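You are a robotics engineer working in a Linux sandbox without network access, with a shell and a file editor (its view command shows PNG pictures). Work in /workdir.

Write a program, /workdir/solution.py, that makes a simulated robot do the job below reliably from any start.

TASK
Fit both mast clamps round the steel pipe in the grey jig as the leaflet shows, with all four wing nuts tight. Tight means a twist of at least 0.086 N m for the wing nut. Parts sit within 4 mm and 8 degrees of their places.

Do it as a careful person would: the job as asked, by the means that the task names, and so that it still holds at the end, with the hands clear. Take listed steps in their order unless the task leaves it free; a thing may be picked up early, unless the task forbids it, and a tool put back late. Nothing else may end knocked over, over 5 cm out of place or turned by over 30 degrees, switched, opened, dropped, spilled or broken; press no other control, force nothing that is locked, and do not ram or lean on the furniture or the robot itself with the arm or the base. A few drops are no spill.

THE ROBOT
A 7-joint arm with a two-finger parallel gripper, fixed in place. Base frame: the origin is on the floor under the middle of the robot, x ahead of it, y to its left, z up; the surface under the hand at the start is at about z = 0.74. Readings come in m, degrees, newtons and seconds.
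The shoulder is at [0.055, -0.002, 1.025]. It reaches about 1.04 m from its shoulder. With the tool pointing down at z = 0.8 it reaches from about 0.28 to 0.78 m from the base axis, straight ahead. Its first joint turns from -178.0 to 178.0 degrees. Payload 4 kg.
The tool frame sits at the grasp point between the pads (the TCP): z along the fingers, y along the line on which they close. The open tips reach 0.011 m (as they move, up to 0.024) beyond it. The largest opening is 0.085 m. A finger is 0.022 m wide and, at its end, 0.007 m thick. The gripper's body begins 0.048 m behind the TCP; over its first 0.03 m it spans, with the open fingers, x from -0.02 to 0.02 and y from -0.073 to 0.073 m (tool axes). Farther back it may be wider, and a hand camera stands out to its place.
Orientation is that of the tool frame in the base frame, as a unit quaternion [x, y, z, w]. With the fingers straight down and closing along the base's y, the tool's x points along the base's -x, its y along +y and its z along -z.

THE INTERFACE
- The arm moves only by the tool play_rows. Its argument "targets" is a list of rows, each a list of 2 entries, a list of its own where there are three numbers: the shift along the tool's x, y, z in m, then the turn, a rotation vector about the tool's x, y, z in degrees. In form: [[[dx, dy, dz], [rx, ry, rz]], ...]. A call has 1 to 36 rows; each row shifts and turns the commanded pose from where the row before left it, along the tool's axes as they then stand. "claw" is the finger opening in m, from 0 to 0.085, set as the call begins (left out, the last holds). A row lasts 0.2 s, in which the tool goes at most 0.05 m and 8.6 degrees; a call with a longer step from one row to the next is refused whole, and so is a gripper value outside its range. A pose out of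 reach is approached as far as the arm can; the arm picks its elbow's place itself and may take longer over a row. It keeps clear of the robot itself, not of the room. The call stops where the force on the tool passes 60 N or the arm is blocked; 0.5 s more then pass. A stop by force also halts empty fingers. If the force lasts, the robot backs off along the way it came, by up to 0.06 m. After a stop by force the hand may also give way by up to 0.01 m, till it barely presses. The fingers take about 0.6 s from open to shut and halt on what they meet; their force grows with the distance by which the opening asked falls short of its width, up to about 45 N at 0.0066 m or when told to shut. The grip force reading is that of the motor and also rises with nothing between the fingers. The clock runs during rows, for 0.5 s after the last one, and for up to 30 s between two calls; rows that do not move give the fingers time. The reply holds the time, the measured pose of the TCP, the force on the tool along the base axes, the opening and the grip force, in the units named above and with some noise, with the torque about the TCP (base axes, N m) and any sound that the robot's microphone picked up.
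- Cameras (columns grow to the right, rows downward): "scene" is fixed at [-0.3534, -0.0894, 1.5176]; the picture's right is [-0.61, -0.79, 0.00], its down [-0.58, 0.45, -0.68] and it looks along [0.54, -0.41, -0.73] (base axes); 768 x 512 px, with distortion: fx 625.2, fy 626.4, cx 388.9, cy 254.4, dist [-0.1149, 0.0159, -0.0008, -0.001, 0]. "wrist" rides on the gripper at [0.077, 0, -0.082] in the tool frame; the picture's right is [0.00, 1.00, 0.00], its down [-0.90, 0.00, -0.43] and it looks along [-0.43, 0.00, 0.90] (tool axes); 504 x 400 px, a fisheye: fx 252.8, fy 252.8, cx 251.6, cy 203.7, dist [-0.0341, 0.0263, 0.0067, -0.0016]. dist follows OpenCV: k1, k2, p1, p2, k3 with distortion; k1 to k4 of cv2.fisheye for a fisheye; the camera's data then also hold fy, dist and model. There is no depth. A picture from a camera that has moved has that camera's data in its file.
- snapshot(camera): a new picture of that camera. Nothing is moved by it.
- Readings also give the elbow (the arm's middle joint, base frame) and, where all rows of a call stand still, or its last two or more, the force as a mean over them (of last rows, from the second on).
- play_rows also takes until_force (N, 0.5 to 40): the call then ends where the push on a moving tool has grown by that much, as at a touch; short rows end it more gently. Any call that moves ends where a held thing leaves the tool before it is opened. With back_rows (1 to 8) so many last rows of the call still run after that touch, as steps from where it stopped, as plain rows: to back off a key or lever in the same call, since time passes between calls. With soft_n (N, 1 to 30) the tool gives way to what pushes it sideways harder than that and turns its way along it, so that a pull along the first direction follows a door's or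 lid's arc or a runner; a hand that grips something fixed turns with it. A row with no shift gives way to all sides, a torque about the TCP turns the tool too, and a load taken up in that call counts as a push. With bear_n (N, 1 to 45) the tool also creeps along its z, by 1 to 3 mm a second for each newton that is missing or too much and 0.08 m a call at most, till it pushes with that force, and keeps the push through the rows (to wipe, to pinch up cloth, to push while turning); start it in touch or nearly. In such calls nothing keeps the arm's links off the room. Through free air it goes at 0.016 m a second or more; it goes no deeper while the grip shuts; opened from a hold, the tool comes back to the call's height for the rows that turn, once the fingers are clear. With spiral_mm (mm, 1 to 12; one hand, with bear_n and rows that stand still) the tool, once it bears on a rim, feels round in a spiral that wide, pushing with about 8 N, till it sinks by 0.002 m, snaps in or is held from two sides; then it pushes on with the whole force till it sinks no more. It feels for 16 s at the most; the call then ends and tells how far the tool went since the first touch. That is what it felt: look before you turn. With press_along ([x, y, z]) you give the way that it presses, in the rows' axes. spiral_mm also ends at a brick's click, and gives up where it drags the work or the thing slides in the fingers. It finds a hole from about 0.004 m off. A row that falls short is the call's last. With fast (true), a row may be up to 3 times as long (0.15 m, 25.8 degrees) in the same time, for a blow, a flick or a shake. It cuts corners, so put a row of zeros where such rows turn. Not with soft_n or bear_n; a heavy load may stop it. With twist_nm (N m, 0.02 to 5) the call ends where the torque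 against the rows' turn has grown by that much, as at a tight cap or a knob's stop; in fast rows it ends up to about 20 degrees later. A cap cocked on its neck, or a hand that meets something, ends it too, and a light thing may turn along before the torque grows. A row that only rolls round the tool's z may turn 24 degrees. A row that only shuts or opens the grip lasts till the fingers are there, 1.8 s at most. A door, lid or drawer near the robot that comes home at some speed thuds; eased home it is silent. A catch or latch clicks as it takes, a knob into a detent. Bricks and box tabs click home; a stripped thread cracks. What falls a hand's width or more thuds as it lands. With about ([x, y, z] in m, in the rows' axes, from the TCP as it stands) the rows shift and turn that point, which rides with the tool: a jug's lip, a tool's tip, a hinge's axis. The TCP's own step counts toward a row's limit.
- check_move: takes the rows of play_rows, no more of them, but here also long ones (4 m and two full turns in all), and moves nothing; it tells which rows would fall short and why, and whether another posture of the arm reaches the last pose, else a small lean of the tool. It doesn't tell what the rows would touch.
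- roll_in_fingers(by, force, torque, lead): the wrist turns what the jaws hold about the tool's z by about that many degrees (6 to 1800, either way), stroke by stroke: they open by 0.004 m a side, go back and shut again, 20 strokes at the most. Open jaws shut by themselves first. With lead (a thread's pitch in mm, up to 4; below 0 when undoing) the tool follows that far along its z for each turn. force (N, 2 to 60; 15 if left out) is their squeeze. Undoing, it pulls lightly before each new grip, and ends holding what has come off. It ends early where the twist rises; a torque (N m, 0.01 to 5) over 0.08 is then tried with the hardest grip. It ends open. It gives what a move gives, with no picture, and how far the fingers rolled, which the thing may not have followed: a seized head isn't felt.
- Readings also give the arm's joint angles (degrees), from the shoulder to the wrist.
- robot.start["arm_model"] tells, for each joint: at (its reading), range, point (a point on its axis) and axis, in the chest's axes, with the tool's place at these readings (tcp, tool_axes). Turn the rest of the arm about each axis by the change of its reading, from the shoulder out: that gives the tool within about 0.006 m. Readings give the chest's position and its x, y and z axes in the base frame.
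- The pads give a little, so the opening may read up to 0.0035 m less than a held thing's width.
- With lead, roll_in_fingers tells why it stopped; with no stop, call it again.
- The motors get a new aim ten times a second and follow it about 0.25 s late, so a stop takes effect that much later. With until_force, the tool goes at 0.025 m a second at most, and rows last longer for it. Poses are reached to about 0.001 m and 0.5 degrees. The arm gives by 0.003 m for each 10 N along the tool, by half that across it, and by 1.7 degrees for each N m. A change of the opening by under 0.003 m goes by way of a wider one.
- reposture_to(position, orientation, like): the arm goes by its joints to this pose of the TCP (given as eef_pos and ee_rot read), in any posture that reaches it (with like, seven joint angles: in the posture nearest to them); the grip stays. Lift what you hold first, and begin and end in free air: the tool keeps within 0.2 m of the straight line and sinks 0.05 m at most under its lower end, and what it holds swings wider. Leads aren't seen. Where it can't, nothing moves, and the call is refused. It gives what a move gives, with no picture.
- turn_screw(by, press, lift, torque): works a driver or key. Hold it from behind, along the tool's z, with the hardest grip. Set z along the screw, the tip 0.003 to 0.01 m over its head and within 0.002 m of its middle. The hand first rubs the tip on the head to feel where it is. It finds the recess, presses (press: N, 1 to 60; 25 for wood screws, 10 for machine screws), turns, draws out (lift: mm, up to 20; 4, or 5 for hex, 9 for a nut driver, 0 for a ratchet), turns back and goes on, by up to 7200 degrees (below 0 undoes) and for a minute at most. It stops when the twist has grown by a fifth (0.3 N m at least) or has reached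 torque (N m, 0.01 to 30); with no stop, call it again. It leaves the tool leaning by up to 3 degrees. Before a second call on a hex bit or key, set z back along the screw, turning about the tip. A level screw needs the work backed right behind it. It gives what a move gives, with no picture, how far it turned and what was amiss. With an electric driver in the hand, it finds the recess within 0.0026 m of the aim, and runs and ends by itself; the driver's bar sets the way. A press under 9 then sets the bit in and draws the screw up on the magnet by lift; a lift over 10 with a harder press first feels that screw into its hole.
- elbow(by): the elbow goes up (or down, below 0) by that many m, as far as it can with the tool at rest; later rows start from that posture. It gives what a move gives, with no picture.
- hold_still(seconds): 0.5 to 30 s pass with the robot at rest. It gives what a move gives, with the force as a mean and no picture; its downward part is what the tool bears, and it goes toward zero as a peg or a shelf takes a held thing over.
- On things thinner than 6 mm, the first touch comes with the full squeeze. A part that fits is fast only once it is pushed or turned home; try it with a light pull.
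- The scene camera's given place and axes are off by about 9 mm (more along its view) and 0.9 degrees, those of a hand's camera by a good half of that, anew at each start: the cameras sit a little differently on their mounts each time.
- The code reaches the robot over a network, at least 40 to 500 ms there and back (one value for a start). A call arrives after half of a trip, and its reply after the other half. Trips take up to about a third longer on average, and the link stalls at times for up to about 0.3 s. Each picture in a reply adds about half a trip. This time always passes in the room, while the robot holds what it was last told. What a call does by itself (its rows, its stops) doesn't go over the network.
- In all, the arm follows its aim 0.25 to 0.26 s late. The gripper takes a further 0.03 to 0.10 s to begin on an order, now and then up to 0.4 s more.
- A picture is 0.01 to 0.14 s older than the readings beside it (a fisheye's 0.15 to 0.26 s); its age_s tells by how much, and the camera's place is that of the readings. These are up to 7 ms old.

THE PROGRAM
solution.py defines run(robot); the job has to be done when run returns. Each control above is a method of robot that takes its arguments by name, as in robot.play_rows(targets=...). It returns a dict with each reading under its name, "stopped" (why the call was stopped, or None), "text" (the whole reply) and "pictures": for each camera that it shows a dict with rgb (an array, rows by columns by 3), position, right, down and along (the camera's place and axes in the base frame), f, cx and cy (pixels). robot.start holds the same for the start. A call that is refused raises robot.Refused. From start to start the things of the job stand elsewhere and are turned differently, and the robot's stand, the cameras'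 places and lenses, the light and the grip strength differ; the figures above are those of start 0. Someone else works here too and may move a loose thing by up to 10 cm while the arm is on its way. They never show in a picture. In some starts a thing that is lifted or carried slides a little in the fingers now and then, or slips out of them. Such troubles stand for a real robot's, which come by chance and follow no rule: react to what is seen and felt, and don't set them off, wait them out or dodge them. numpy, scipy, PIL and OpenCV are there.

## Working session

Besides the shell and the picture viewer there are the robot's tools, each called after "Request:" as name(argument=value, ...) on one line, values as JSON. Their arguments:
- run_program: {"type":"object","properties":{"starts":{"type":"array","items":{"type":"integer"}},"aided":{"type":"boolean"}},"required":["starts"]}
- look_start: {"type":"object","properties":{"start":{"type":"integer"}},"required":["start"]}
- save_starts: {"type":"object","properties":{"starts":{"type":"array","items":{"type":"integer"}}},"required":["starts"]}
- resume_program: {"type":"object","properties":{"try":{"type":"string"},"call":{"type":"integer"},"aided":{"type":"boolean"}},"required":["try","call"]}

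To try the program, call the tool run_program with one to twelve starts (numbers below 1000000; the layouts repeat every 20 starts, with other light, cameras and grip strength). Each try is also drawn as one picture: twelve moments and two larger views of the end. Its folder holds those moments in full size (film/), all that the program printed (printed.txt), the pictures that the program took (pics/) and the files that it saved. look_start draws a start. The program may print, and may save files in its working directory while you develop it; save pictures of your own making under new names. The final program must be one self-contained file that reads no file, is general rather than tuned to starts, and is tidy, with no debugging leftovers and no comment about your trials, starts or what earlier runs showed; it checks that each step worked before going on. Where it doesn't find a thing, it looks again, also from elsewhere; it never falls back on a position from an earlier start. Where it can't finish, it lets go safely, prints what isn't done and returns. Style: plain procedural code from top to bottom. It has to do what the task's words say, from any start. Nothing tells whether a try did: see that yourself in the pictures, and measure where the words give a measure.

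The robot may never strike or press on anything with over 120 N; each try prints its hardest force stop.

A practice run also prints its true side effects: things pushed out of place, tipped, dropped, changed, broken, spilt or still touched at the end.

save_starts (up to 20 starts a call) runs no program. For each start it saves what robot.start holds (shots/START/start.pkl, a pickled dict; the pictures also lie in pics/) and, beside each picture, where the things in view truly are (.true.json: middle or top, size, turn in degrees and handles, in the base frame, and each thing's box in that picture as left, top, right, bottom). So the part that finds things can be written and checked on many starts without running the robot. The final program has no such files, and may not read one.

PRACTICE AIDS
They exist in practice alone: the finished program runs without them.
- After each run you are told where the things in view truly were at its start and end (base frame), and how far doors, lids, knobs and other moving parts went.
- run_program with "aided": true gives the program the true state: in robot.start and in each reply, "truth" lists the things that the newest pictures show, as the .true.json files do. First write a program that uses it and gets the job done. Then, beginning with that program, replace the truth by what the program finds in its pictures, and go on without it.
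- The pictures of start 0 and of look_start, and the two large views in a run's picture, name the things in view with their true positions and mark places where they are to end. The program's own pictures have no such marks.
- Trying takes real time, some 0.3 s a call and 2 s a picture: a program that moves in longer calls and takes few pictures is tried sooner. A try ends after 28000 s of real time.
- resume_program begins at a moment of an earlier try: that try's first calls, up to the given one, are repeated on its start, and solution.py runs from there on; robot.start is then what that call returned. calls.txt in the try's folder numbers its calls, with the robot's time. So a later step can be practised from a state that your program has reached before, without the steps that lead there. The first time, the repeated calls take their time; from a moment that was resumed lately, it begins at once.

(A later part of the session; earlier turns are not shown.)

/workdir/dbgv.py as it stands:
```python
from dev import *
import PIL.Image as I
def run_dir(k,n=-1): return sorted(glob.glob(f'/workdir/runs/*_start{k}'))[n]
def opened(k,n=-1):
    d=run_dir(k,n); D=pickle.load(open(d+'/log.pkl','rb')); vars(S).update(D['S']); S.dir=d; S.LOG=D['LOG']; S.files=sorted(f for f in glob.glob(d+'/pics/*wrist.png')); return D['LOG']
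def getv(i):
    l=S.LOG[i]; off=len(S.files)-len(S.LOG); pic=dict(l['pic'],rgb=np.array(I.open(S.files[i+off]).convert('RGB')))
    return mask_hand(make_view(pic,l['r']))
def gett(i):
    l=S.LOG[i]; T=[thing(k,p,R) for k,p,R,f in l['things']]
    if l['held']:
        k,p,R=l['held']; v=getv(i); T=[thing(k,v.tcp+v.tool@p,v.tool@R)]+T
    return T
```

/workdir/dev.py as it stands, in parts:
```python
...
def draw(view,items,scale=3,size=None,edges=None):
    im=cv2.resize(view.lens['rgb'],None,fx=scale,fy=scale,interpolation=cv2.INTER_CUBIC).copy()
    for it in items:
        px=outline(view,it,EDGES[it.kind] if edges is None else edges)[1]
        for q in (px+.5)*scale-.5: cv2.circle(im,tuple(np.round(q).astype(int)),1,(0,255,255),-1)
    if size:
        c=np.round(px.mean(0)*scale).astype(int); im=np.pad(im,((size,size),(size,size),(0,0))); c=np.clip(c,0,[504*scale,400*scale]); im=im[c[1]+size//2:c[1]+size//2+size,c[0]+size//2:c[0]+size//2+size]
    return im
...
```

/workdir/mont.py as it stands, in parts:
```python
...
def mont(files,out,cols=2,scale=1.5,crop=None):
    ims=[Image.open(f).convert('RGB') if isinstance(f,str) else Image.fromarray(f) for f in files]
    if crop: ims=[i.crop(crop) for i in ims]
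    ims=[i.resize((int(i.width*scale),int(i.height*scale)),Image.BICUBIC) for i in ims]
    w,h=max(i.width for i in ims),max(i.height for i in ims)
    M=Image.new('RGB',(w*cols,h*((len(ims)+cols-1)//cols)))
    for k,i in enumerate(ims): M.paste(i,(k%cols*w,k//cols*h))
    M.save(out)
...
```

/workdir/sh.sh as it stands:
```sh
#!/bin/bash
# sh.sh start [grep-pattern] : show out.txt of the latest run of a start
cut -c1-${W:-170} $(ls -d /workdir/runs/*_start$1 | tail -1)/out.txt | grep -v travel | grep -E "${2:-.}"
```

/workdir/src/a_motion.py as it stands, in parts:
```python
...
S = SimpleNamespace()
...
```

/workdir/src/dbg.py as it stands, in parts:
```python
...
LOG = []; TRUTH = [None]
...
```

```bash
cd /workdir && W=150 ./sh.sh 20 | grep -v -E "stroke|watch|perch" | sed -n '30,100p'
```

```text
307 p31 before grip bolt 0.91 0.89 vs [ 0.1  0.5 -0.2] tilt 90
321 p32 hold bolt 0.0648 0.93 0.94 [ 1.5  0.2 -0.1] [-0.  -0.4  0. ] vs [ 0.   0.6 -0.2] tilt 90
336 p33 hold bolt 0.0648 0.84 0.85 [1.  0.2 0.1] [ 0.  -0.7  0. ] vs [-0.3 -0.1  0.8] tilt 1
336 p33 jig [ 0.2918 -0.7824  0.    ] -0.05 0.68 0.67
339 p34 hold bolt 0.0648 0.82 0.84 [ 1.1  0.2 -0.5] [ 0.  -0.7 -0. ] vs [0.2 0.  0.6] tilt 1
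347 p34 lowered bolt True 1.2 [-0.7, -1.3, 1.2]
361 p36 jig [-0.0213 -0.3998  0.    ] -0.02 0.82 0.81
361 p36 legs [-52.3   1.5  87.6] [0.   0.02 1.  ] 0.78 vs [ 0.2 -0.3 -0.4] tilt 2
361 p36 ## fit_pipe () 361.2
373 p38 located pipe [ 0.4696 -0.6497  0.7692] 0.49 [0.55 0.62] vs [20.6  3.3 -0.8] tilt 8
373 p38 chosen pipe 0.048 0.5 True [-55.  69.   0.  39.   7.  58.  62.]
382 p39 before grip pipe 0.58 0.58 vs [19.7  2.9  0.3] tilt 8
394 p40 hold pipe 0.0478 0.4 0.67 [-7.   0.4  2. ] [-0.   0.1  0. ] vs [19.3  3.2  0.6] tilt 7
401 p41 hold pipe 0.0478 0.53 0.58 [ 1.1 -0.1  0. ] [-0.   0.3 -0. ] vs [10.  -7.9 -1.2] tilt 8
401 p41 jig [0.0521 0.6171 0.    ] -0.05 0.75 0.74
405 p42 hold pipe 0.0478 0.53 0.74 [5.9 0.  0.8] [0.  1.2 0. ] vs [ 9.8 -8.2 -1.1] tilt 8
412 p42 lowered pipe False -1.7 [-0.3, 0.5, -0.2]
426 p44 jig [0.0018 0.635  0.    ] -0.03 0.75 0.74
426 p44 pipe [-1.2 -0.  43.8] 0.37 vs [ 15.9 -11.3  -0.2] tilt 8
426 p44 ## fit_saddle (1,) 425.8
437 p46 jig [ 0.3346 -0.1752  0.    ] 0.04 0.69 0.68
437 p46 legs [51.3 -1.5 87.4] [-0.    -0.017  1.   ] 0.7 vs [ 0.9 -0.  -0.6] tilt 2
446 p48 located saddle [-0.0446 -0.4033  0.764 ] 0.77 [0.82 0.85] vs [ 0.5 -0.4 -0. ] tilt 0
446 p48 chosen saddle 0.028 0.4 True [-105.   37.    0.  112.   -2.   31.   71.]
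452 p49 before grip saddle 0.79 0.73 vs [ 0.4 -0.3  0.2] tilt 0
464 p50 hold saddle 0.028 0.72 0.76 [-1.5  0.3  2.2] [ 0.  -1.3 -0. ] vs [ 0.1 -0.7  1.1] tilt 0
471 p51 hold saddle 0.028 0.78 0.89 [-0.5  0.3  2.9] [ 0.  -2.5 -0. ] vs [-0.  -0.1  0.8] tilt 2
471 p51 jig [-0.5545 -0.3443  0.    ] 0.14 0.7 0.69
476 p52 hold saddle 0.028 0.74 0.86 [-0.7  0.4  3.3] [ 0.  -2.9 -0. ] vs [-0.3 -0.6  0.7] tilt 2
481 p52 lowered saddle True 0.6 [-1.6, -1.2, 0.4]
484 p52 ## fit_saddle (-1,) 484.4
495 p54 jig [-0.5458 -0.471   0.    ] 0.12 0.67 0.65
495 p54 legs [-52.2   0.6  87.5] [0.    0.023 1.   ] 0.77 vs [ 0.6 -0.5 -0.5] tilt 1
506 p56 located saddle [-0.1117 -0.6429  0.7511] 0.88 [0.94 0.96] vs [-0.4 -0.9  7. ] tilt 0
506 p56 SETBACK no way to grip the saddle
512 p56 ## fit_saddle (-1,) 512.3
521 p58 jig [0.0796 0.0636 0.    ] -0.13 0.74 0.74
521 p58 legs [-52.4   0.3  87.6] [0.    0.012 1.   ] 0.79 vs [ 0.7 -0.7 -0.4] tilt 1
530 p60 located saddle [-0.1136 -0.6406  0.7691] 0.85 [0.95 0.95] vs [ 0.3 -0.1  1.1] tilt 0
530 p60 chosen saddle 0.028 0.4 True [-108.   62.    0.   53.   -6.   65.  -14.]
536 p61 before grip saddle 0.93 0.88 vs [ 0.3 -0.2  1. ] tilt 0
550 p62 hold saddle 0.0283 0.88 0.93 [ 1.2  0.1 -0.4] [-0.  -0.1 -0. ] vs [ 0.7 -0.6  0.1] tilt 0
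556 p63 hold saddle 0.0283 0.73 0.83 [-0.6  0.1  2.7] [ 0.  -2.1  0. ] vs [ 0.6 -0.6  0.6] tilt 6
556 p63 jig [-0.2164 -0.0662  0.    ] 0.18 0.71 0.71
559 p64 hold saddle 0.0283 0.71 0.82 [-0.3  0.2  2.5] [ 0.  -1.9 -0. ] vs [ 0.7 -0.2 -0.1] tilt 6
565 p64 lowered saddle False -0.4 [1.1, 0.7, 3.6]
569 p64 ## fit_nut (1, 1) 569.0
578 p66 jig [0.1345 0.1751 0.    ] 0.03 0.52 0.51
578 p66 saddle [51.4 -0.5 78.8] [ 0.024 -0.026  0.999] 0.84
578 p66 legs [51.7 -0.5 87.4] [-0.    -0.019  1.   ] 0.4 vs [-0.4 -0.9 -0.6] tilt 2
587 p68 located nut [ 0.0044 -0.4768  0.7397] 0.7 [0.75 0.81] vs [ 0.2 -0.1 -0.8] tilt 0
587 p68 chosen nut 0.0155 0.0 True [-97.  45.   0.  97.  -2.  40.  18.]
594 p69 before grip nut 0.75 0.67 vs [ 0.1 -0.2 -0.7] tilt 0
606 p70 hold nut 0.0156 0.64 0.65 [-2.   0.1  3.2] [-0.1  9.   1.1] vs [-0.3  0.7 -0.8] tilt 0
616 p71 hold nut 0.0156 0.71 0.78 [-2.9  0.1  4.1] [-0.1  5.9  1.1] vs [-0.  -0.1 -1.4] tilt 3
616 p71 jig [0.1983 0.5418 0.    ] 0.06 0.55 0.55
624 p71 touch True [ 0.1  0.2 -1.6] [-1.2, 0.3, 0.0]
630 p71 turned None [-0.3  0.3 -3.1] [-0.6, -0.2, 1.5] [0.01, 0.02, 0.0]
633 p71 pull 3.9 [-0.2 -0.1 -1.6]
739 p71 ## fit_nut (1, -1) 739.3
751 p73 jig [-0.2541  0.2202  0.    ] -0.06 0.59 0.59
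751 p73 saddle [51.6  0.2 79.1] [ 0.014 -0.007  1.   ] 0.77
751 p73 legs [50.8  0.1 87.4] [ 0.   -0.03  1.  ] 0.43 vs [-0.6 -1.  -0.6] tilt 2
763 p75 located nut [-0.0944 -0.4702  0.7408] 0.63 [0.74 0.72] vs [-0.4 -0.2  0.3] tilt 0
763 p75 chosen nut 0.0155 0.0 True [-108.   45.    0.   97.    0.   38.  -59.]
768 p76 before grip nut 0.73 0.74 vs [-0.4 -0.2  0.3] tilt 0
784 p77 hold nut 0.0156 0.76 0.79 [-1.9  0.1  3. ] [-0.   5.4  0. ] vs [-0.2 -0.3  0. ] tilt 0
796 p78 hold nut 0.0156 0.71 0.74 [-1.6  0.4  1.7] [ 0.  -4.2  0.9] vs [-0.  -0.4 -0.3] tilt 0
796 p78 jig [0.7127 0.2566 0.    ] 0.46 0.64 0.64
807 p78 touch True [-0.1 -0.2 -0.6] [0.2, 0.1, -0.4]
813 p78 turned None [-0.4 -0.3 -2. ] [-0.5, 1.5, 2.4] [0.05, 0.0, 0.01]
```

View /workdir/runs/021_start22/film.png

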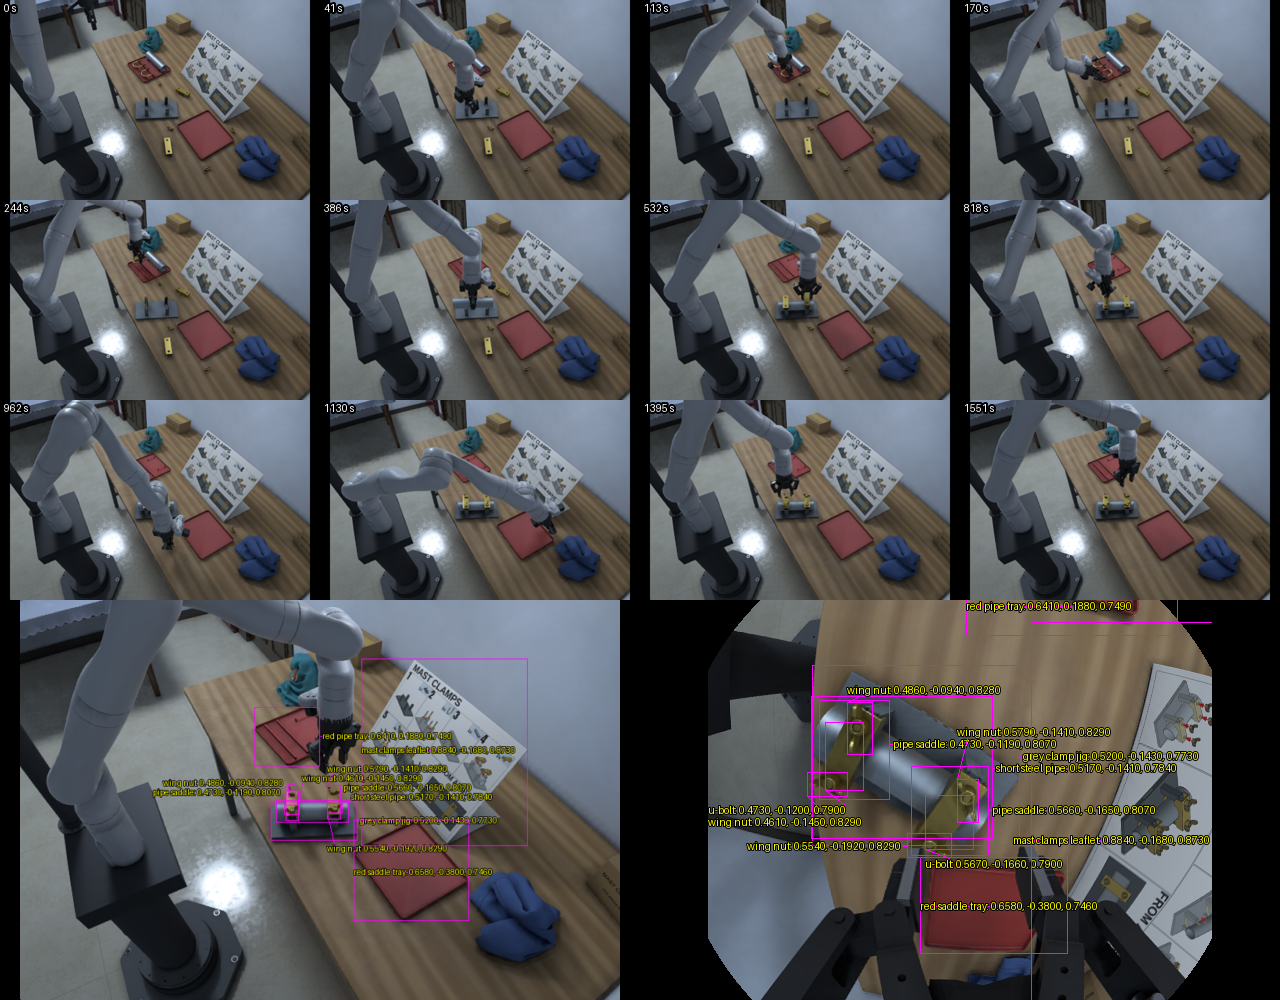

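```bash
cd /workdir && W=150 ./sh.sh 20 | sed -n '/## fit_nut (1, 1)/,/## fit_nut (-1, 1)/p' | grep stroke | cut -d' ' -f1,4-; W=150 ./sh.sh 20 | sed -n '/## tighten/,$p' | sed 's/stopped in row/S/; s/the torque against.*one//' | cut -c1-200; grep "torque against\|twist" runs/021_start20/rows.txt | head -2 | cut -c1-500
```

```text
646 154 None [0.0, 0.04, 0.01] [-0.2, 0.7, -0.5] 84.9
656 180 None [0.05, -0.01, 0.03] [1.0, 0.3, 0.5] 84.3
667 180 None [-0.02, -0.03, 0.02] [0.8, 1.0, -0.2] 83.6
679 180 None [0.0, 0.01, 0.03] [0.3, 0.5, 0.1] 83.0
688 180 None [0.02, 0.04, -0.03] [0.4, 0.3, 0.0] 82.4
699 180 None [-0.03, -0.06, 0.03] [-0.4, 0.7, -0.2] 81.8
710 180 None [0.01, -0.07, 0.03] [-0.7, 1.2, 1.0] 81.1
721 180 None [-0.01, 0.0, -0.01] [-0.3, 0.6, -0.3] 80.5
735 180 None [0.03, -0.03, 0.02] [0.0, 1.8, -0.3] 79.9
828 154 None [-0.02, 0.01, 0.0] [-0.9, -1.1, -0.6] 85.1
840 180 None [-0.02, 0.03, 0.0] [-0.2, 0.1, 0.2] 84.5
852 180 None [0.02, -0.01, 0.0] [0.7, 0.7, 0.1] 83.8
862 180 None [0.05, 0.0, -0.01] [-1.0, -0.1, 0.1] 83.2
874 180 None [0.02, 0.02, 0.01] [0.1, 0.0, -1.0] 82.6
883 180 None [0.01, 0.01, -0.01] [0.5, 0.4, -0.1] 82.0
894 180 None [-0.03, 0.01, 0.01] [-0.5, 0.5, 0.1] 81.3
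906 180 None [-0.03, -0.01, -0.06] [-1.3, 0.0, 0.1] 80.7
916 180 None [-0.02, 0.05, -0.03] [-0.8, 0.6, 1.2] 80.1
927 180 None [-0.03, 0.0, -0.02] [-0.2, -0.1, 0.4] 79.5
939 177 stopped in row 11: the torque grew by the amount asked; the commanded pose is now the measured one [0.06, 0.27, 0.1] [-0.3, 1.2, 0.
1355 p92 ## tighten_nut (1, 1) 1355.0
1373 p92 stroke 50 S 10: the torque grew by the amount asked; the commanded pose is now the measured one [0.0, 0.03, 0.04] [-0.8, -0.1, -
1378 p92 ## tighten_nut (1, -1) 1378.0
1390 p92 stroke 16 S 7: the torque grew by the amount asked; the commanded pose is now the measured one [0.0, -0.01, 0.03] [-0.2, -0.3, 0
1395 p92 ## tighten_nut (-1, 1) 1395.2
1415 p92 stroke 50 S 10: the torque grew by the amount asked; the commanded pose is now the measured one [0.0, 0.02, 0.09] [-0.2, 0.4, 0.
1419 p92 ## tighten_nut (-1, -1) 1419.4
1431 p92 stroke 12 S 6: the torque grew by the amount asked; the commanded pose is now the measured one [0.02, 0.01, 0.03] [-0.3, 0.0, 0.
1435 p92 ## tighten_nut (1, 1) 1434.9
1446 p92 stroke 8 S 6: the torque grew by the amount asked; the commanded pose is now the measured one [0.04, -0.01, 0.01] [-0.6, 0.3, 0.
1451 p92 ## tighten_nut (1, -1) 1451.2
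1465 p92 stroke 4 S 5: the torque grew by the amount asked; the commanded pose is now the measured one [0.0, -0.02, 0.0] [0.8, -0.2, 0.3]
1470 p92 ## tighten_nut (-1, 1) 1469.8
1482 p92 stroke 6 S 5: the torque grew by the amount asked; the commanded pose is now the measured one [0.05, 0.0, 0.0] [1.0, 0.1, 1.4] 7
1487 p92 ## tighten_nut (-1, -1) 1486.7
1498 p92 stroke 2 S 5: the torque grew by the amount asked; the commanded pose is now the measured one [0.03, -0.01, 0.05] [-0.2, -0.2, 0
    630.5 rows 13 {'twist_nm': 0.15} [0.1009, -0.5054, 0.8516] e [ 0.7 -0.3  0.3] [ 0.   0.2 -0.3] F [-0.6, -0.2, 1.5] [0.01, 0.02, 0.0] op 0.0156 q [-50  53  67  92 -51  70 -99] [ -85   38    0   90    0   52 -140] 
    645.5 rows 10 {'claw': 0.019, 'twist_nm': 0.06} [0.1005, -0.5049, 0.8557] e [-0.5  0.2 -0.9] [-0.2  0.4  0.1] F [-0.2, 0.7, -0.5] [0.0, 0.04, 0.01] op 0.0191 q [ -49   54   69   91  -52   73 -108] [ -85   38    0   89    0   53 -150] 
```

```bash
cd /workdir && W=150 ./sh.sh 23 | grep -v "^ " | tail -8;  tail -32 runs/021_start23/rows.txt | head -8| cut -c1-260; echo; W=150 ./sh.sh 25 | grep -v -E "stroke|watch|perch" | sed -n '/^3[4-9][0-9] /p;/^4[0-3][0-9] /p;/^9[5-9][0-9] /p;/^10[0-9][0-9] /p'; echo;  W=150 ./sh.sh 34 | grep -v -E "stroke|watch|perch" | tail -16
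```

```text
136 p17 chosen bolt 0.065 4.4 True [ 53.  60.   0. 120. -54. -61.   0.]
136 p17 perch [0.012 0.024 0.019 0.024 0.021 0.022]
151 p18 before grip bolt 0.93 0.88 vs [-0.7 -0.1  0.2] tilt 90
163 p19 hold bolt 0.0647 0.91 0.92 [ 1.5  0.2 -1.2] [ 0.  -0.6 -0. ] vs [-1.2  0.9  0.1] tilt 90
163 p19 watch [0.63 1.27 1.32 1.46 1.48 1.41 0.43 0.48 0.34]
165 p19 perch [-0.019 -0.01  -0.009 -0.009 -0.011 -0.008]
165 p19 Traceback (most recent call last):
Refused: it found no way there; nothing moved
perch [-0.019 -0.01  -0.009 -0.009 -0.011 -0.008]
Traceback (most recent call last):
  File "solution.py", line 1653, in run
    try: _run(robot)
         ~~~~^^^^^^^
  File "solution.py", line 1620, in run
    if not attempt(*step):
           ~~~~~~~^^^^^^^

344 p40 lowered bolt False 1.3 [-0.6, 0.0, 4.8]
358 p42 jig [0.0013 0.3882 0.    ] -0.01 0.85 0.85
358 p42 legs [-52.1   0.1  87.8] [ 0.    -0.005  1.   ] 0.65 vs [0.5 0.4 0.3] tilt 1
358 p42 ## fit_pipe () 357.5
367 p44 located pipe [0.8046 0.2957 0.7707] 0.72 [0.87 0.88] vs [ 0.6 -0.3  0.7] tilt 8
367 p44 chosen pipe 0.048 0.7 True [ 18.  72.   0.  33.  -9.  58. -99.]
372 p45 before grip pipe 0.84 0.77 vs [ 0.4 -0.2  0.4] tilt 8
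382 p45 SETBACK a move was stopped: stopped in row 1: the held thing left the tool; the commanded pose is now the measured one
384 p45 ## fit_pipe () 383.7
400 p49 search pipe [(array([0.806, 0.297, 0.77 ]), (0.66))]
413 p51 located pipe [0.8079 0.2861 0.7682] 0.54 [0.6  0.69] vs [ 1.9 -9.9 -1.8] tilt 8
413 p51 chosen pipe 0.048 1.7 True [ 17.  72.   0.  33. -10.  58.  83.]
421 p52 before grip pipe 0.65 0.68 vs [ 1.8 -9.8 -1.2] tilt 8
431 p53 hold pipe 0.0471 0.47 0.79 [9.7 0.1 1.7] [-0. -0.  0.] vs [ 1.  -8.9 -1.7] tilt 8
964 p92 ## fit_nut (-1, 1) 964.0
973 p94 jig [-0.1411  0.2456  0.    ] -0.05 0.68 0.68
973 p94 saddle [-52.7  -0.4  78.8] [-0.005 -0.005  1.   ] 0.83
973 p94 legs [-52.3  -1.6  87.7] [ 0.    -0.013  1.   ] 0.61 vs [0.6 0.5 0.2] tilt 1
982 p96 located nut [ 0.6831 -0.1615  0.7394] 0.68 [0.79 0.79] vs [-0.1  0.3 -1.1] tilt 0
982 p96 chosen nut 0.003 5.1 False [-14.  62.   0.  53.  -1.  64.  36.]
988 p97 before grip nut 0.77 0.71 vs [-0.   0.2 -0.9] tilt 0
1000 p98 hold nut 0.0035 0.02 0.03 [7.8 0.  7.8] [-0.  -0.1  0. ] vs [ 0.1 -0.3  0.1] tilt 1
1000 p98 SETBACK the nut is not in the hand as it should be
1002 p98 ## fit_nut (-1, 1) 1002.5
1008 p99 hold nut 0.0035 0.02 0.24 [14.6  0.1 13.8] [ 0.1 22.1 -0.6] vs [-0.  -0.5  1.5] tilt 5
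1008 p99 SETBACK the nut is not in the hand as it should be

1079 p86 jig [ 0.1925 -0.2926  0.    ] -0.02 0.74 0.73
1087 p86 touch True [-0.9 -0.4  1.1] [0.1, -0.3, 0.2]
1093 p86 turned None [-0.9 -0.9 -0.9] [-1.9, -0.6, 1.0] [0.01, 0.06, -0.01]
1096 p86 pull 4.0 [-0.7 -1.3  1.1]
1245 p86 ## fit_nut (-1, -1) 1245.1
1256 p88 jig [-0.2282 -0.0598  0.    ] -0.06 0.67 0.67
1256 p88 saddle [-52.8   1.3  79. ] [0.002 0.022 1.   ] 0.8
1256 p88 legs [-52.9   0.2  87.7] [ 0.    -0.019  1.   ] 0.61 vs [ 0.2 -0.8 -0.1] tilt 1
1266 p90 located nut [0.6597 0.2117 0.7446] 0.62 [0.84 0.82] vs [-0.3 -0.3  0.1] tilt 0
1266 p90 chosen nut 0.003 5.6 False [ 11.  52.   0.  81. -34.  36.  79.]
1274 p91 before grip nut 0.83 0.82 vs [-0.3 -0.4  0.3] tilt 0
1288 p92 hold nut 0.0032 0.02 0.02 [-0.7  0.  -0.5] [ 0.  -0.2 -0. ] vs [0.3 0.4 0.4] tilt 0
1288 p92 SETBACK the nut is not in the hand as it should be
1291 p92 ## fit_nut (-1, -1) 1291.0
1300 p93 hold nut 0.0032 0.01 0.02 [-1.1  0.  -2.1] [ 0.  -4.2 -0. ] vs [-0.1  0.4 -0.3] tilt 24
1300 p93 SETBACK the nut is not in the hand as it should be
```

```bash
cd /workdir && grep -n "" runs/021_start23/rows.txt | sed -n '/chosen bolt 0.065 4.4/,/Traceback/p' | sed 's/ e \[.*op / /' | cut -c1-220; grep -h perch runs/021_start*/out.txt | cut -c1-80 | head -40
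```

```text
84:chosen bolt 0.065 4.4 True [ 53.  60.   0. 120. -54. -61.   0.]
85:perch [0.012 0.024 0.019 0.024 0.021 0.022]
86:travel 14 0.03 0.019 top 0.891
87:    141.2 rows 15 {'claw': 0.08} [0.43, 0.2397, 0.8933] 0.0807 q [ 53  29  30 102 -18  54 -11] [ 33  27   0 101   0  52 -28] 
88:    142.6 elbow [0.4299, 0.2398, 0.8928] 0.0807 q [ 44  28  16 101 -10  52 -19] [ 33  28   0 101   0  52 -28] out of reach, approached as far as the arm can: row 1
89:    149.1 reposture [-0.3 -0.3  0.2] [0.5072, 0.2888, 0.8258] 0.0807 q [ 60  51   1 126 -60 -58   2] [ 59  51   0 126 -61 -59   3] 
90:    150.2 rows 2 {} [0.5071, 0.2869, 0.7906] 0.0807 q [ 60  57   1 125 -59 -61  -2] [ 59  57   0 125 -59 -62  -2] 
91:    151.1 rows 1 {} [0.5071, 0.2868, 0.7909] 0.0807 q [ 60  57   1 125 -59 -61  -2] [ 59  57   0 125 -59 -62  -2] mean force: [-0.13, -0.11, -0.11]
92:before grip bolt 0.93 0.88 vs [-0.7 -0.1  0.2] tilt 90
93:    152.7 rows 2 {'claw': 0.08} [0.5071, 0.2868, 0.7908] 0.0807 q [ 60  57   1 125 -59 -61  -2] [ 59  57   0 125 -59 -62  -2] mean force: [0.28, -0.01, -0.05]
94:    153.8 rows 2 {} [0.5277, 0.2873, 0.7801] 0.0807 q [ 58  58   2 123 -57 -59  -1] [ 56  58   0 123 -57 -61   0] 
95:    154.9 rows 2 {} [0.5281, 0.2889, 0.7789] 0.0807 q [ 58  58   2 122 -57 -59  -1] [ 56  58   0 122 -57 -61   0] 
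96:    157.2 rows 8 {'until_force': 4} [0.5461, 0.2892, 0.7679] 0.0807 q [ 56  60   3 120 -55 -58  -1] [ 54  60   0 120 -55 -60   1] 
97:    158.4 rows 2 {} [0.547, 0.289, 0.768] 0.0807 q [ 56  60   3 120 -55 -58  -1] [ 54  60   0 120 -55 -60   1] 
98:    160.0 rows 3 {'claw': 0.055} [0.5469, 0.2892, 0.7681] 0.0647 q [ 56  60   3 120 -55 -58  -1] [ 54  60   0 120 -55 -60   1] mean force: [-0.17, 0.32, 0.14]
99:    161.7 rows 5 {} [0.5461, 0.2897, 0.8023] 0.0647 q [ 56  54   4 121 -57 -55   3] [ 54  54   0 121 -57 -58   5] 
100:    162.6 rows 1 {} [0.5463, 0.2897, 0.8023] 0.0647 q [ 56  54   4 121 -57 -55   3] [ 54  55   0 121 -57 -58   5] mean force: [-0.21, -0.22, -0.59]
101:hold bolt 0.0647 0.91 0.92 [ 1.5  0.2 -1.2] [ 0.  -0.6 -0. ] vs [-1.2  0.9  0.1] tilt 90
102:watch [0.63 1.27 1.32 1.46 1.48 1.41 0.43 0.48 0.34]
103:    164.8 rows 5 {} [0.5476, 0.2889, 0.8431] 0.0647 q [ 56  48   4 122 -59 -53   8] [ 53  48   0 122 -60 -55  10] 
104:perch [-0.019 -0.01  -0.009 -0.009 -0.011 -0.008]
105:Traceback (most recent call last):
147 p17 perch [0.026 0.026 0.024 0.024 0.022 0.022]
179 p19 perch [-0.004  0.003  0.004  0.016  0.011  0.02 ]
287 p30 perch [0.026 0.026 0.024 0.024 0.022 0.022]
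323 p32 perch [0.026 0.026 0.024 0.024 0.022 0.022]
151 p17 perch [0.008 0.021 0.014 0.024 0.019 0.022]
178 p19 perch [-0.009 -0.008 -0.009 -0.002 -0.003  0.005]
273 p30 perch [-0.01   0.009 -0.007  0.013 -0.009  0.012]
304 p32 perch [-0.032 -0.025 -0.021 -0.014 -0.012 -0.011]
1147 p92 perch [0.026 0.026 0.024 0.024 0.022 0.022]
1168 p93 perch [0.026 0.026 0.024 0.024 0.022 0.022]
136 p17 perch [0.012 0.024 0.019 0.024 0.021 0.022]
165 p19 perch [-0.019 -0.01  -0.009 -0.009 -0.011 -0.008]
    reposture(*perch(joints_now()))
38 p6 perch [0.026 0.026 0.024 0.024 0.022 0.022]
143 p18 perch [0.026 0.026 0.024 0.024 0.022 0.022]
166 p20 perch [0.015 0.02  0.024 0.024 0.022 0.022]
300 p36 perch [0.026 0.026 0.024 0.024 0.022 0.022]
323 p38 perch [0.004 0.013 0.015 0.021 0.022 0.022]
549 p71 perch [-0.024 -0.016 -0.016 -0.008 -0.01  -0.003]
572 p72 perch [0.006 0.015 0.014 0.023 0.02  0.022]
152 p17 perch [0.026 0.026 0.024 0.024 0.022 0.022]
185 p19 perch [0.004 0.01  0.022 0.021 0.02  0.02 ]
287 p30 perch [0.026 0.026 0.024 0.024 0.022 0.022]
319 p32 perch [0.008 0.002 0.024 0.024 0.022 0.022]
```

```bash
cd /workdir && cat > t19.py <<'E'
from dbgv import *
ims=[]
for k,ii in ((25,(97,98,99)),(34,(91,92,93)),(20,(50,51,70))):
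    opened(k)
    for i in ii:
        v=getv(i); T=gett(i)[:1] if S.LOG[i]['held'] else []
        im=draw(v,T,4); m=cv2.resize(v.free,None,fx=4,fy=4,interpolation=cv2.INTER_NEAREST); im[cv2.Canny(m*255,1,1)>0]=(255,0,0)
        ims.append(im[780:1380,700:1300])
mont(ims,'pics/a.png',3,0.9)
E
python t19.py
```

```text
(no output)
```

View /workdir/pics/a.png

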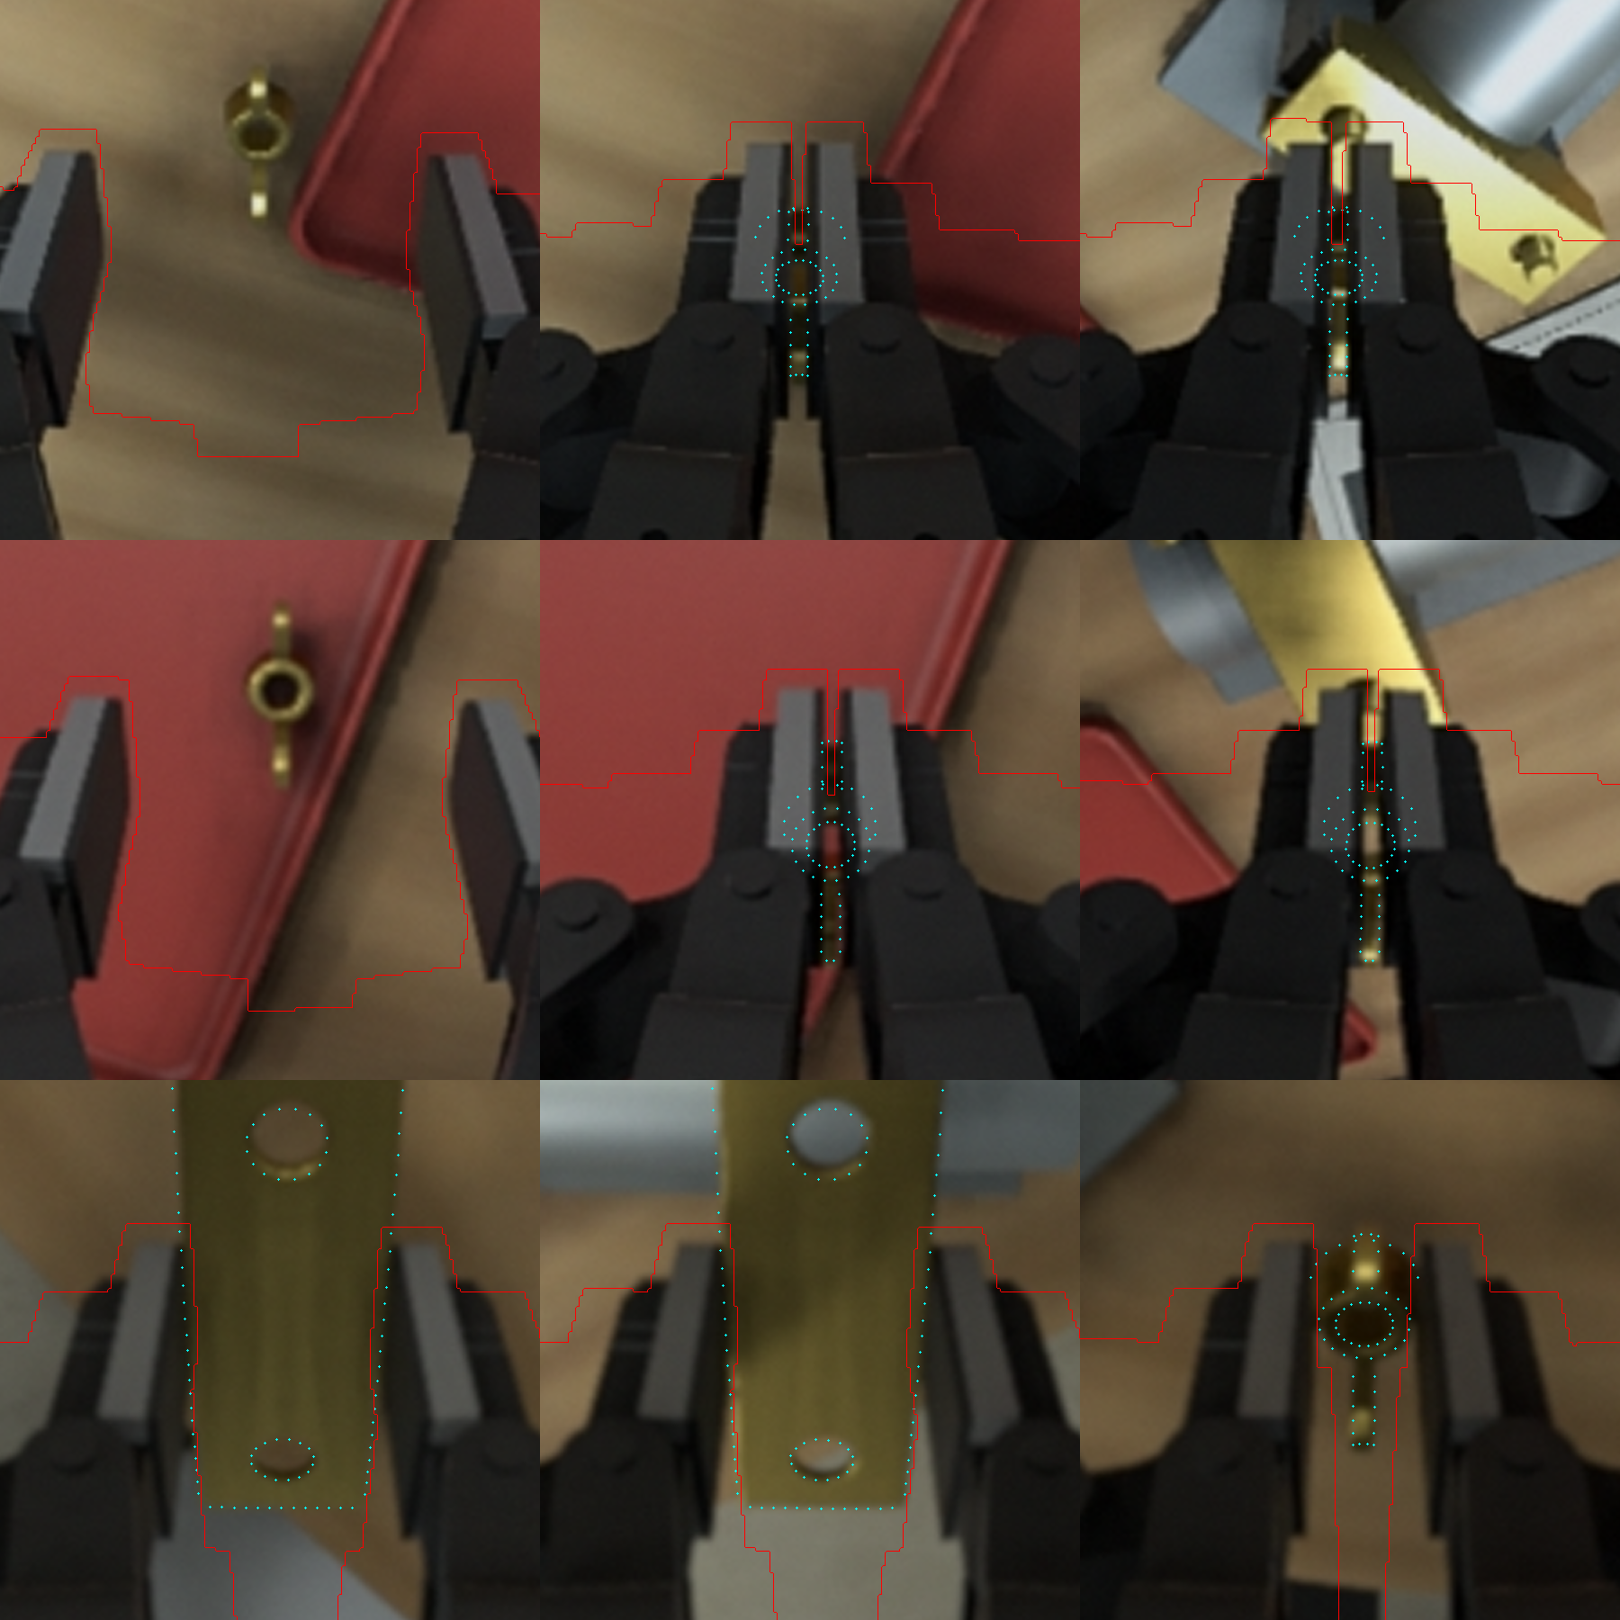

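```bash
cd /workdir && cat > t19.py <<'E'
from dbgv import *
ims=[]
opened(20)
for i,j in ((37,39),(38,39),(39,39),(43,45),(44,45),(56,57)):
    v=getv(i); T=[t for t in gett(j) if t.kind=='pipe']
    ims.append(draw(v,T,2))
mont(ims,'pics/a.png',3,0.6)
E
python t19.py
```

```text
(no output)
```

View /workdir/pics/a.png

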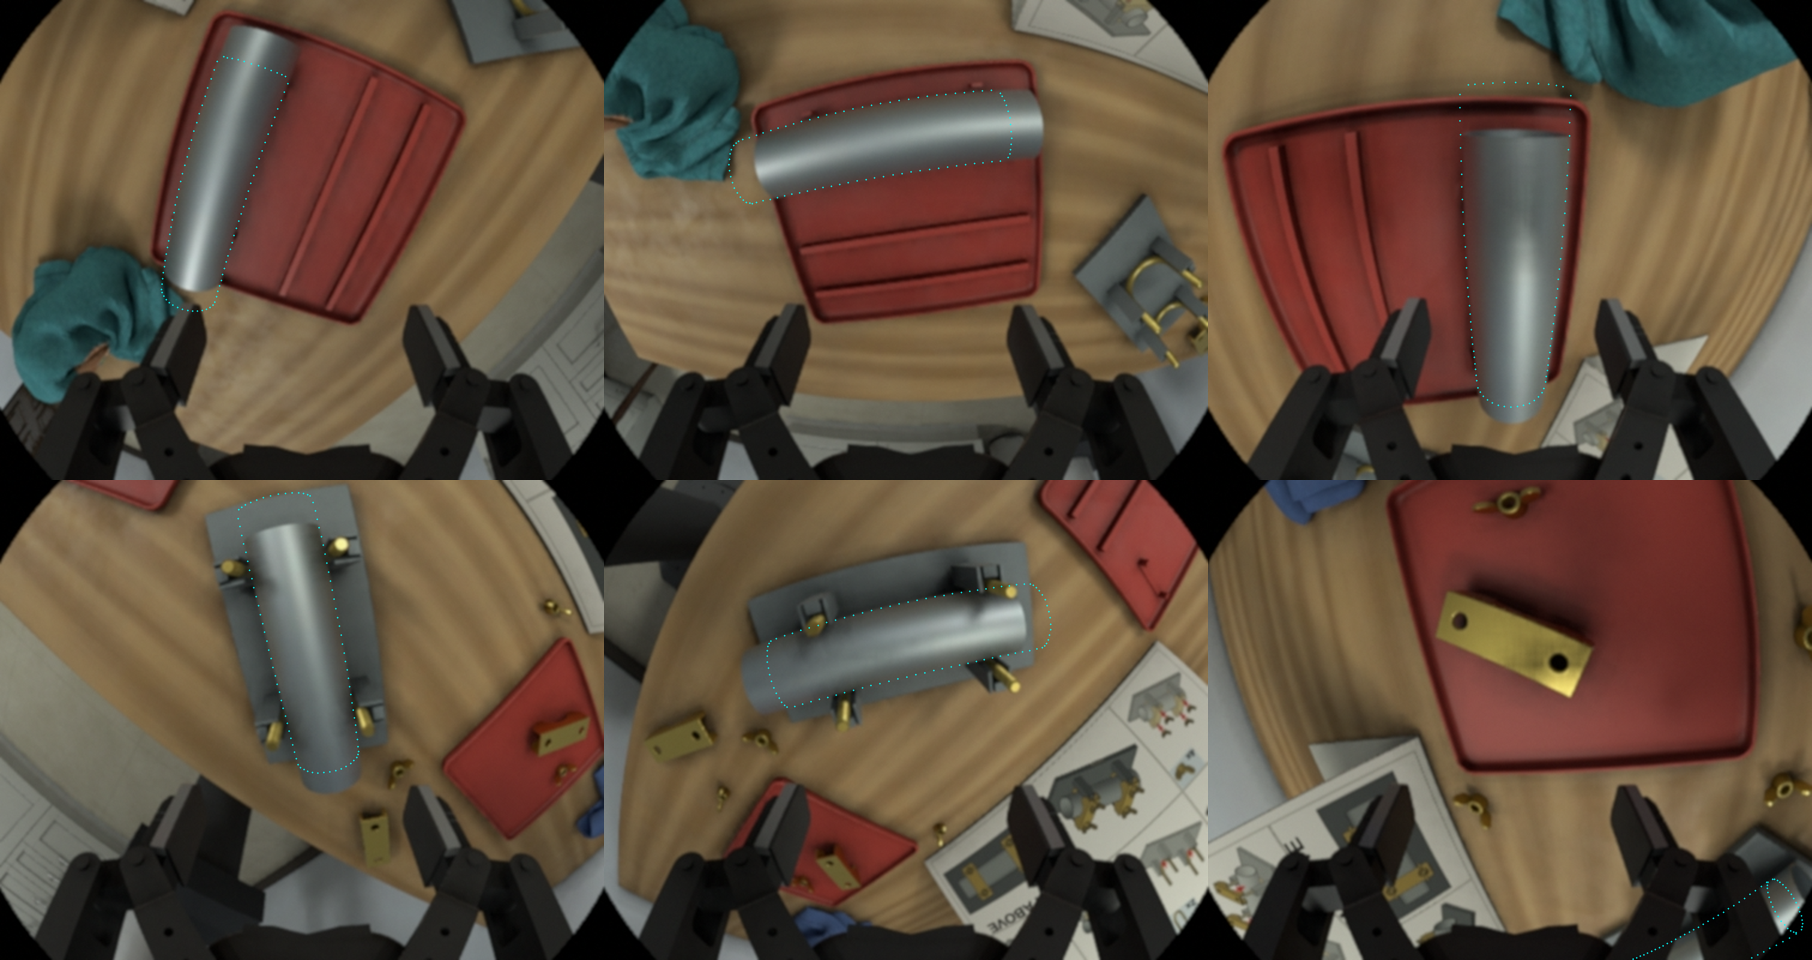

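```bash
cd /workdir && grep -B4 -A2 "left the tool" runs/021_start25/rows.txt | sed 's/ q \[.*\] \[[^]]*\]//' | cut -c1-220 | head -9; for k in 22 25 34; do echo == $k; W=120 ./sh.sh $k "hold|pipe" | awk '{print}' | sed 's/ p[0-9]* / /; s/  */ /g; s/\[ /[/g' | grep -v -E "chosen|##|survey" | cut -c1-105; done | grep -E "==|pipe|bolt"; grep -h survey runs/021_start34/out.txt | cut -c1-200
```

```text
    376.4 rows 8 {'until_force': 4} [0.8008, 0.2902, 0.7806] e [-1.2 -0.4 -0.4] [-0.3  0.3 -0.1] F [0.0, -0.7, -0.4] [-0.02, 0.02, 0.03] op 0.0721 
    377.5 rows 2 {} [0.8016, 0.2906, 0.7796] e [-0.6 -0.2 -0.4] [-0.3  0.3 -0.1] F [0.2, 0.2, 0.4] [-0.01, -0.01, -0.01] op 0.0721 
    379.0 rows 3 {'claw': 0.038} [0.8019, 0.2906, 0.78] e [-0.3 -0.2 -0. ] [-0.1  0.3 -0.1] F [1.0, -0.2, 0.2] [0.05, 0.0, -0.03] op 0.0476 mean force: [0.48, 0.19, 0.16]
    380.9 rows 5 {} [0.8018, 0.2905, 0.8158] e [-0.4 -0.3  0.8] [-0.3  0.3 -0.1] F [-0.5, 0.2, -0.4] [0.0, -0.01, -0.01] op 0.0384 
    381.8 rows 1 {} [0.8016, 0.2904, 0.8151] e [-0.6 -0.4  0.1] [-0.3  0.3 -0.1] F [0.1, 0.0, -0.1] [0.02, 0.02, 0.03] op 0.0384 mean force: [-0.1, -0.42, 0.61] | stopped in row 1: the held thing left the tool; the comma
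SETBACK a move was stopped: stopped in row 1: the held thing left the tool; the commanded pose is now the measured one
    383.7 rows 6 {} [0.8019, 0.2902, 0.8653] e [ 0.3 -0.2  0.2] [0. 0. 0.] F [0.6, 0.1, -0.7] [-0.01, 0.01, 0.01] op 0.0384 
## fit_pipe () 383.7
== 22
118 hold bolt 0.0647 0.92 0.94 [1.4 0.3 -1.4] [-0. 0.6 0. ] vs [1.4 0.3 -0.2] tilt 90
129 hold bolt 0.0647 0.85 0.91 [1.4 0.2 -1.5] [0. 0.3 0. ] vs [-0.5 -0.4 0.1] tilt 90
176 hold bolt 0.0646 0.92 0.95 [0.8 0.1 -1.6] [0. -1.2 -0. ] vs [-0.9 0. 1.3] tilt 90
189 hold bolt 0.0646 0.89 0.91 [0. 0.1 -1. ] [0. -0.6 0. ] vs [1.1 -0.4 0.9] tilt 0
192 hold bolt 0.0646 0.89 0.92 [0.2 -0. -1.2] [-0. -0.7 0. ] vs [0.7 -0.6 0.5] tilt 0
245 hold bolt 0.0649 0.8 0.85 [-0.6 0.1 -1.1] [0. 0.4 0. ] vs [1.1 0.2 0.9] tilt 90
253 hold bolt 0.0649 0.85 0.88 [0.4 0.3 -1.1] [0. -0.2 -0. ] vs [-0.8 -0.5 0.7] tilt 90
302 hold bolt 0.0649 0.89 0.92 [-0.9 0.1 -0.3] [-0. 0.6 0. ] vs [-0.5 0.2 1.4] tilt 90
317 hold bolt 0.0649 0.84 0.84 [-1.7 -0.1 0.3] [-0. 0.9 -0. ] vs [1.6 -0.9 0.7] tilt 0
320 hold bolt 0.0649 0.83 0.88 [-2.2 -0.1 0.6] [0. 1.2 0. ] vs [1. -0.9 1. ] tilt 0
352 located pipe [0.6949 0.1931 0.7708] 0.73 [0.9 0.81] vs [-0.1 -0.9 0.8] tilt 8
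364 before grip pipe 0.88 0.92 vs [0. -0.4 1.2] tilt 8
378 hold pipe 0.0472 0.73 0.82 [0.7 0.2 -0.3] [-0. 0.2 0. ] vs [0.6 -0.6 0.3] tilt 8
387 hold pipe 0.0472 0.54 0.66 [0.6 0.2 -0.6] [0. 0.1 -0. ] vs [0.1 0.1 0.9] tilt 8
390 hold pipe 0.0472 0.49 0.72 [1.2 0.2 1.3] [0. 1.6 -0. ] vs [-0.7 0.3 0.6] tilt 8
399 lowered pipe False -0.9 [-0.6, -0.3, 1.4]
412 pipe [2.4 0.4 44.5] 0.66 vs [-0.6 -0.6 1.5] tilt 8
== 25
117 hold bolt 0.0649 0.85 0.86 [-0.3 0.1 -1.1] [-0. 1.4 -0. ] vs [0.9 0.4 0.4] tilt 90
126 hold bolt 0.0649 0.85 0.88 [-0.2 0. -1.5] [-0. 1.3 0. ] vs [-1. -0.2 1.2] tilt 89
164 hold bolt 0.0646 0.9 0.93 [1.2 0.6 -1.2] [-0. -1.5 0. ] vs [-1.4 0.7 1.1] tilt 90
176 hold bolt 0.0646 0.66 0.86 [2.3 0.5 -1.5] [0. -7.3 0. ] vs [-1.5 2.9 1. ] tilt 5
179 hold bolt 0.0646 0.89 0.89 [0.2 0.2 -0.3] [-0. -0.2 -0. ] vs [-0.2 1.2 0.9] tilt 2
232 hold bolt 0.0647 0.88 0.9 [0.9 -0. -0.4] [0. 0.4 0. ] vs [0.2 -0. 0. ] tilt 90
238 hold bolt 0.0647 0.84 0.86 [1.1 0.1 -2.2] [-0. 1.9 0. ] vs [-0.6 -0.2 -0. ] tilt 89
277 hold bolt 0.0647 0.92 0.95 [1.2 0.3 -0. ] [-0. 1.1 0. ] vs [0.6 1.3 -0.1] tilt 90
285 hold bolt 0.0647 0.8 0.92 [1.2 0.4 -4.8] [-0. -3.4 -0. ] vs [-1.4 -0.4 -1.3] tilt 87
321 hold bolt 0.0648 0.9 0.92 [2.4 0.1 -1.3] [-0. -2.3 0. ] vs [-1.8 0. 0.5] tilt 90
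335 hold bolt 0.0648 0.86 0.86 [1.3 0.3 -0.5] [-0. -1.5 -0. ] vs [-0.1 1. 1.5] tilt 1
337 hold bolt 0.0648 0.85 0.85 [1.6 0.3 -0.7] [-0. -1.9 -0. ] vs [-0. 0.7 1.2] tilt 1
367 located pipe [0.8046 0.2957 0.7707] 0.72 [0.87 0.88] vs [0.6 -0.3 0.7] tilt 8
372 before grip pipe 0.84 0.77 vs [0.4 -0.2 0.4] tilt 8
400 search pipe [(array([0.806, 0.297, 0.77 ]), (0.66))]
413 located pipe [0.8079 0.2861 0.7682] 0.54 [0.6 0.69] vs [1.9 -9.9 -1.8] tilt 8
421 before grip pipe 0.65 0.68 vs [1.8 -9.8 -1.2] tilt 8
431 hold pipe 0.0471 0.47 0.79 [9.7 0.1 1.7] [-0. -0. 0.] vs [1. -8.9 -1.7] tilt 8
441 hold pipe 0.0478 0.4 0.76 [-0.7 0.1 2. ] [-0. -2.3 -0. ] vs [0. 0.1 2.4] tilt 23
444 hold pipe 0.0478 0.74 0.74 [0.2 -0. -0.5] [0. -0.5 0. ] vs [-0.5 -0.3 0.4] tilt 23
452 lowered pipe False 0.3 [-1.0, 0.5, 2.5]
462 pipe [-0.5 0.4 44.2] 0.68 vs [-0.2 -0.2 0.6] tilt 23
== 34
122 hold bolt 0.0649 0.78 0.8 [-1.3 -0.1 -1.2] [-0. 1.9 -0. ] vs [0.9 0.5 -0.2] tilt 90
133 hold bolt 0.0649 0.83 0.89 [3.3 -0.1 0.4] [-0. -2.7 0. ] vs [-0.6 -0.9 0.2] tilt 89
183 hold bolt 0.0648 0.33 0.88 [2.4 0.1 -0.7] [-0. -24.2 -0. ] vs [1. 1.4 14. ] tilt 67
196 hold bolt 0.0648 0.66 0.85 [-0.9 -0. 0.3] [-0. -2.5 -0. ] vs [1.7 -1.2 0.9] tilt 3
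200 hold bolt 0.0648 0.88 0.88 [-0. 0. 0.1] [-0. 0.1 -0. ] vs [-0.5 0.9 0.1] tilt 1
255 hold bolt 0.0649 0.78 0.84 [0.4 -0.1 -2. ] [0. 0.8 0. ] vs [0.6 0.5 -1. ] tilt 90
264 hold bolt 0.0649 0.81 0.87 [-0.6 0. -2.5] [0. 1.9 -0. ] vs [-0.3 -0.8 -1.2] tilt 89
316 hold bolt 0.0647 0.93 0.95 [2.5 0. -2.1] [-0. -2. 0.] vs [-0.5 -1. -1. ] tilt 90
330 hold bolt 0.0647 0.76 0.79 [0.6 0. 1.4] [-0. 0.2 -0. ] vs [-0.3 0.4 1.4] tilt 1
334 hold bolt 0.0647 0.82 0.83 [-1.8 0. 1.5] [-0. 2.9 -0. ] vs [0.2 0.6 1.6] tilt 1
363 located pipe [0.092 0.527 0.764] 0.73 [0.77 0.86] vs [0. 0. -0.] tilt 0
376 before grip pipe 0.81 0.78 vs [0.1 -0.1 -0.1] tilt 0
388 hold pipe 0.0477 0.8 0.81 [0.2 -0.1 -0.3] [-0. -0.1 0. ] vs [-0.1 0.2 0. ] tilt 1
397 hold pipe 0.0477 0.72 0.72 [0.2 -0.1 -0.2] [-0. -0. 0.] vs [0.2 -0.2 0. ] tilt 1
401 hold pipe 0.0477 0.54 0.66 [2.5 -0.1 0.6] [0. 0.8 0. ] vs [0.3 0.5 -1. ] tilt 1
410 lowered pipe False -0.5 [-1.5, -1.1, 3.1]
422 pipe [0.8 -0. 44.1] 0.62 vs [-0.3 0.3 0.2] tilt 1
0 p-1 ## survey () 0.0
72 p10 survey [('leaflet', [0.58, 0.613, 0.74], (0.9)), ('jig', [0.317, 0.356, 0.74], (0.82)), ('pipe', [0.092, 0.528, 0.764], (0.83)), ('saddle', [0.423, 0.234, 0.766], (0.79)), ('saddle', [0.677, 0.
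```

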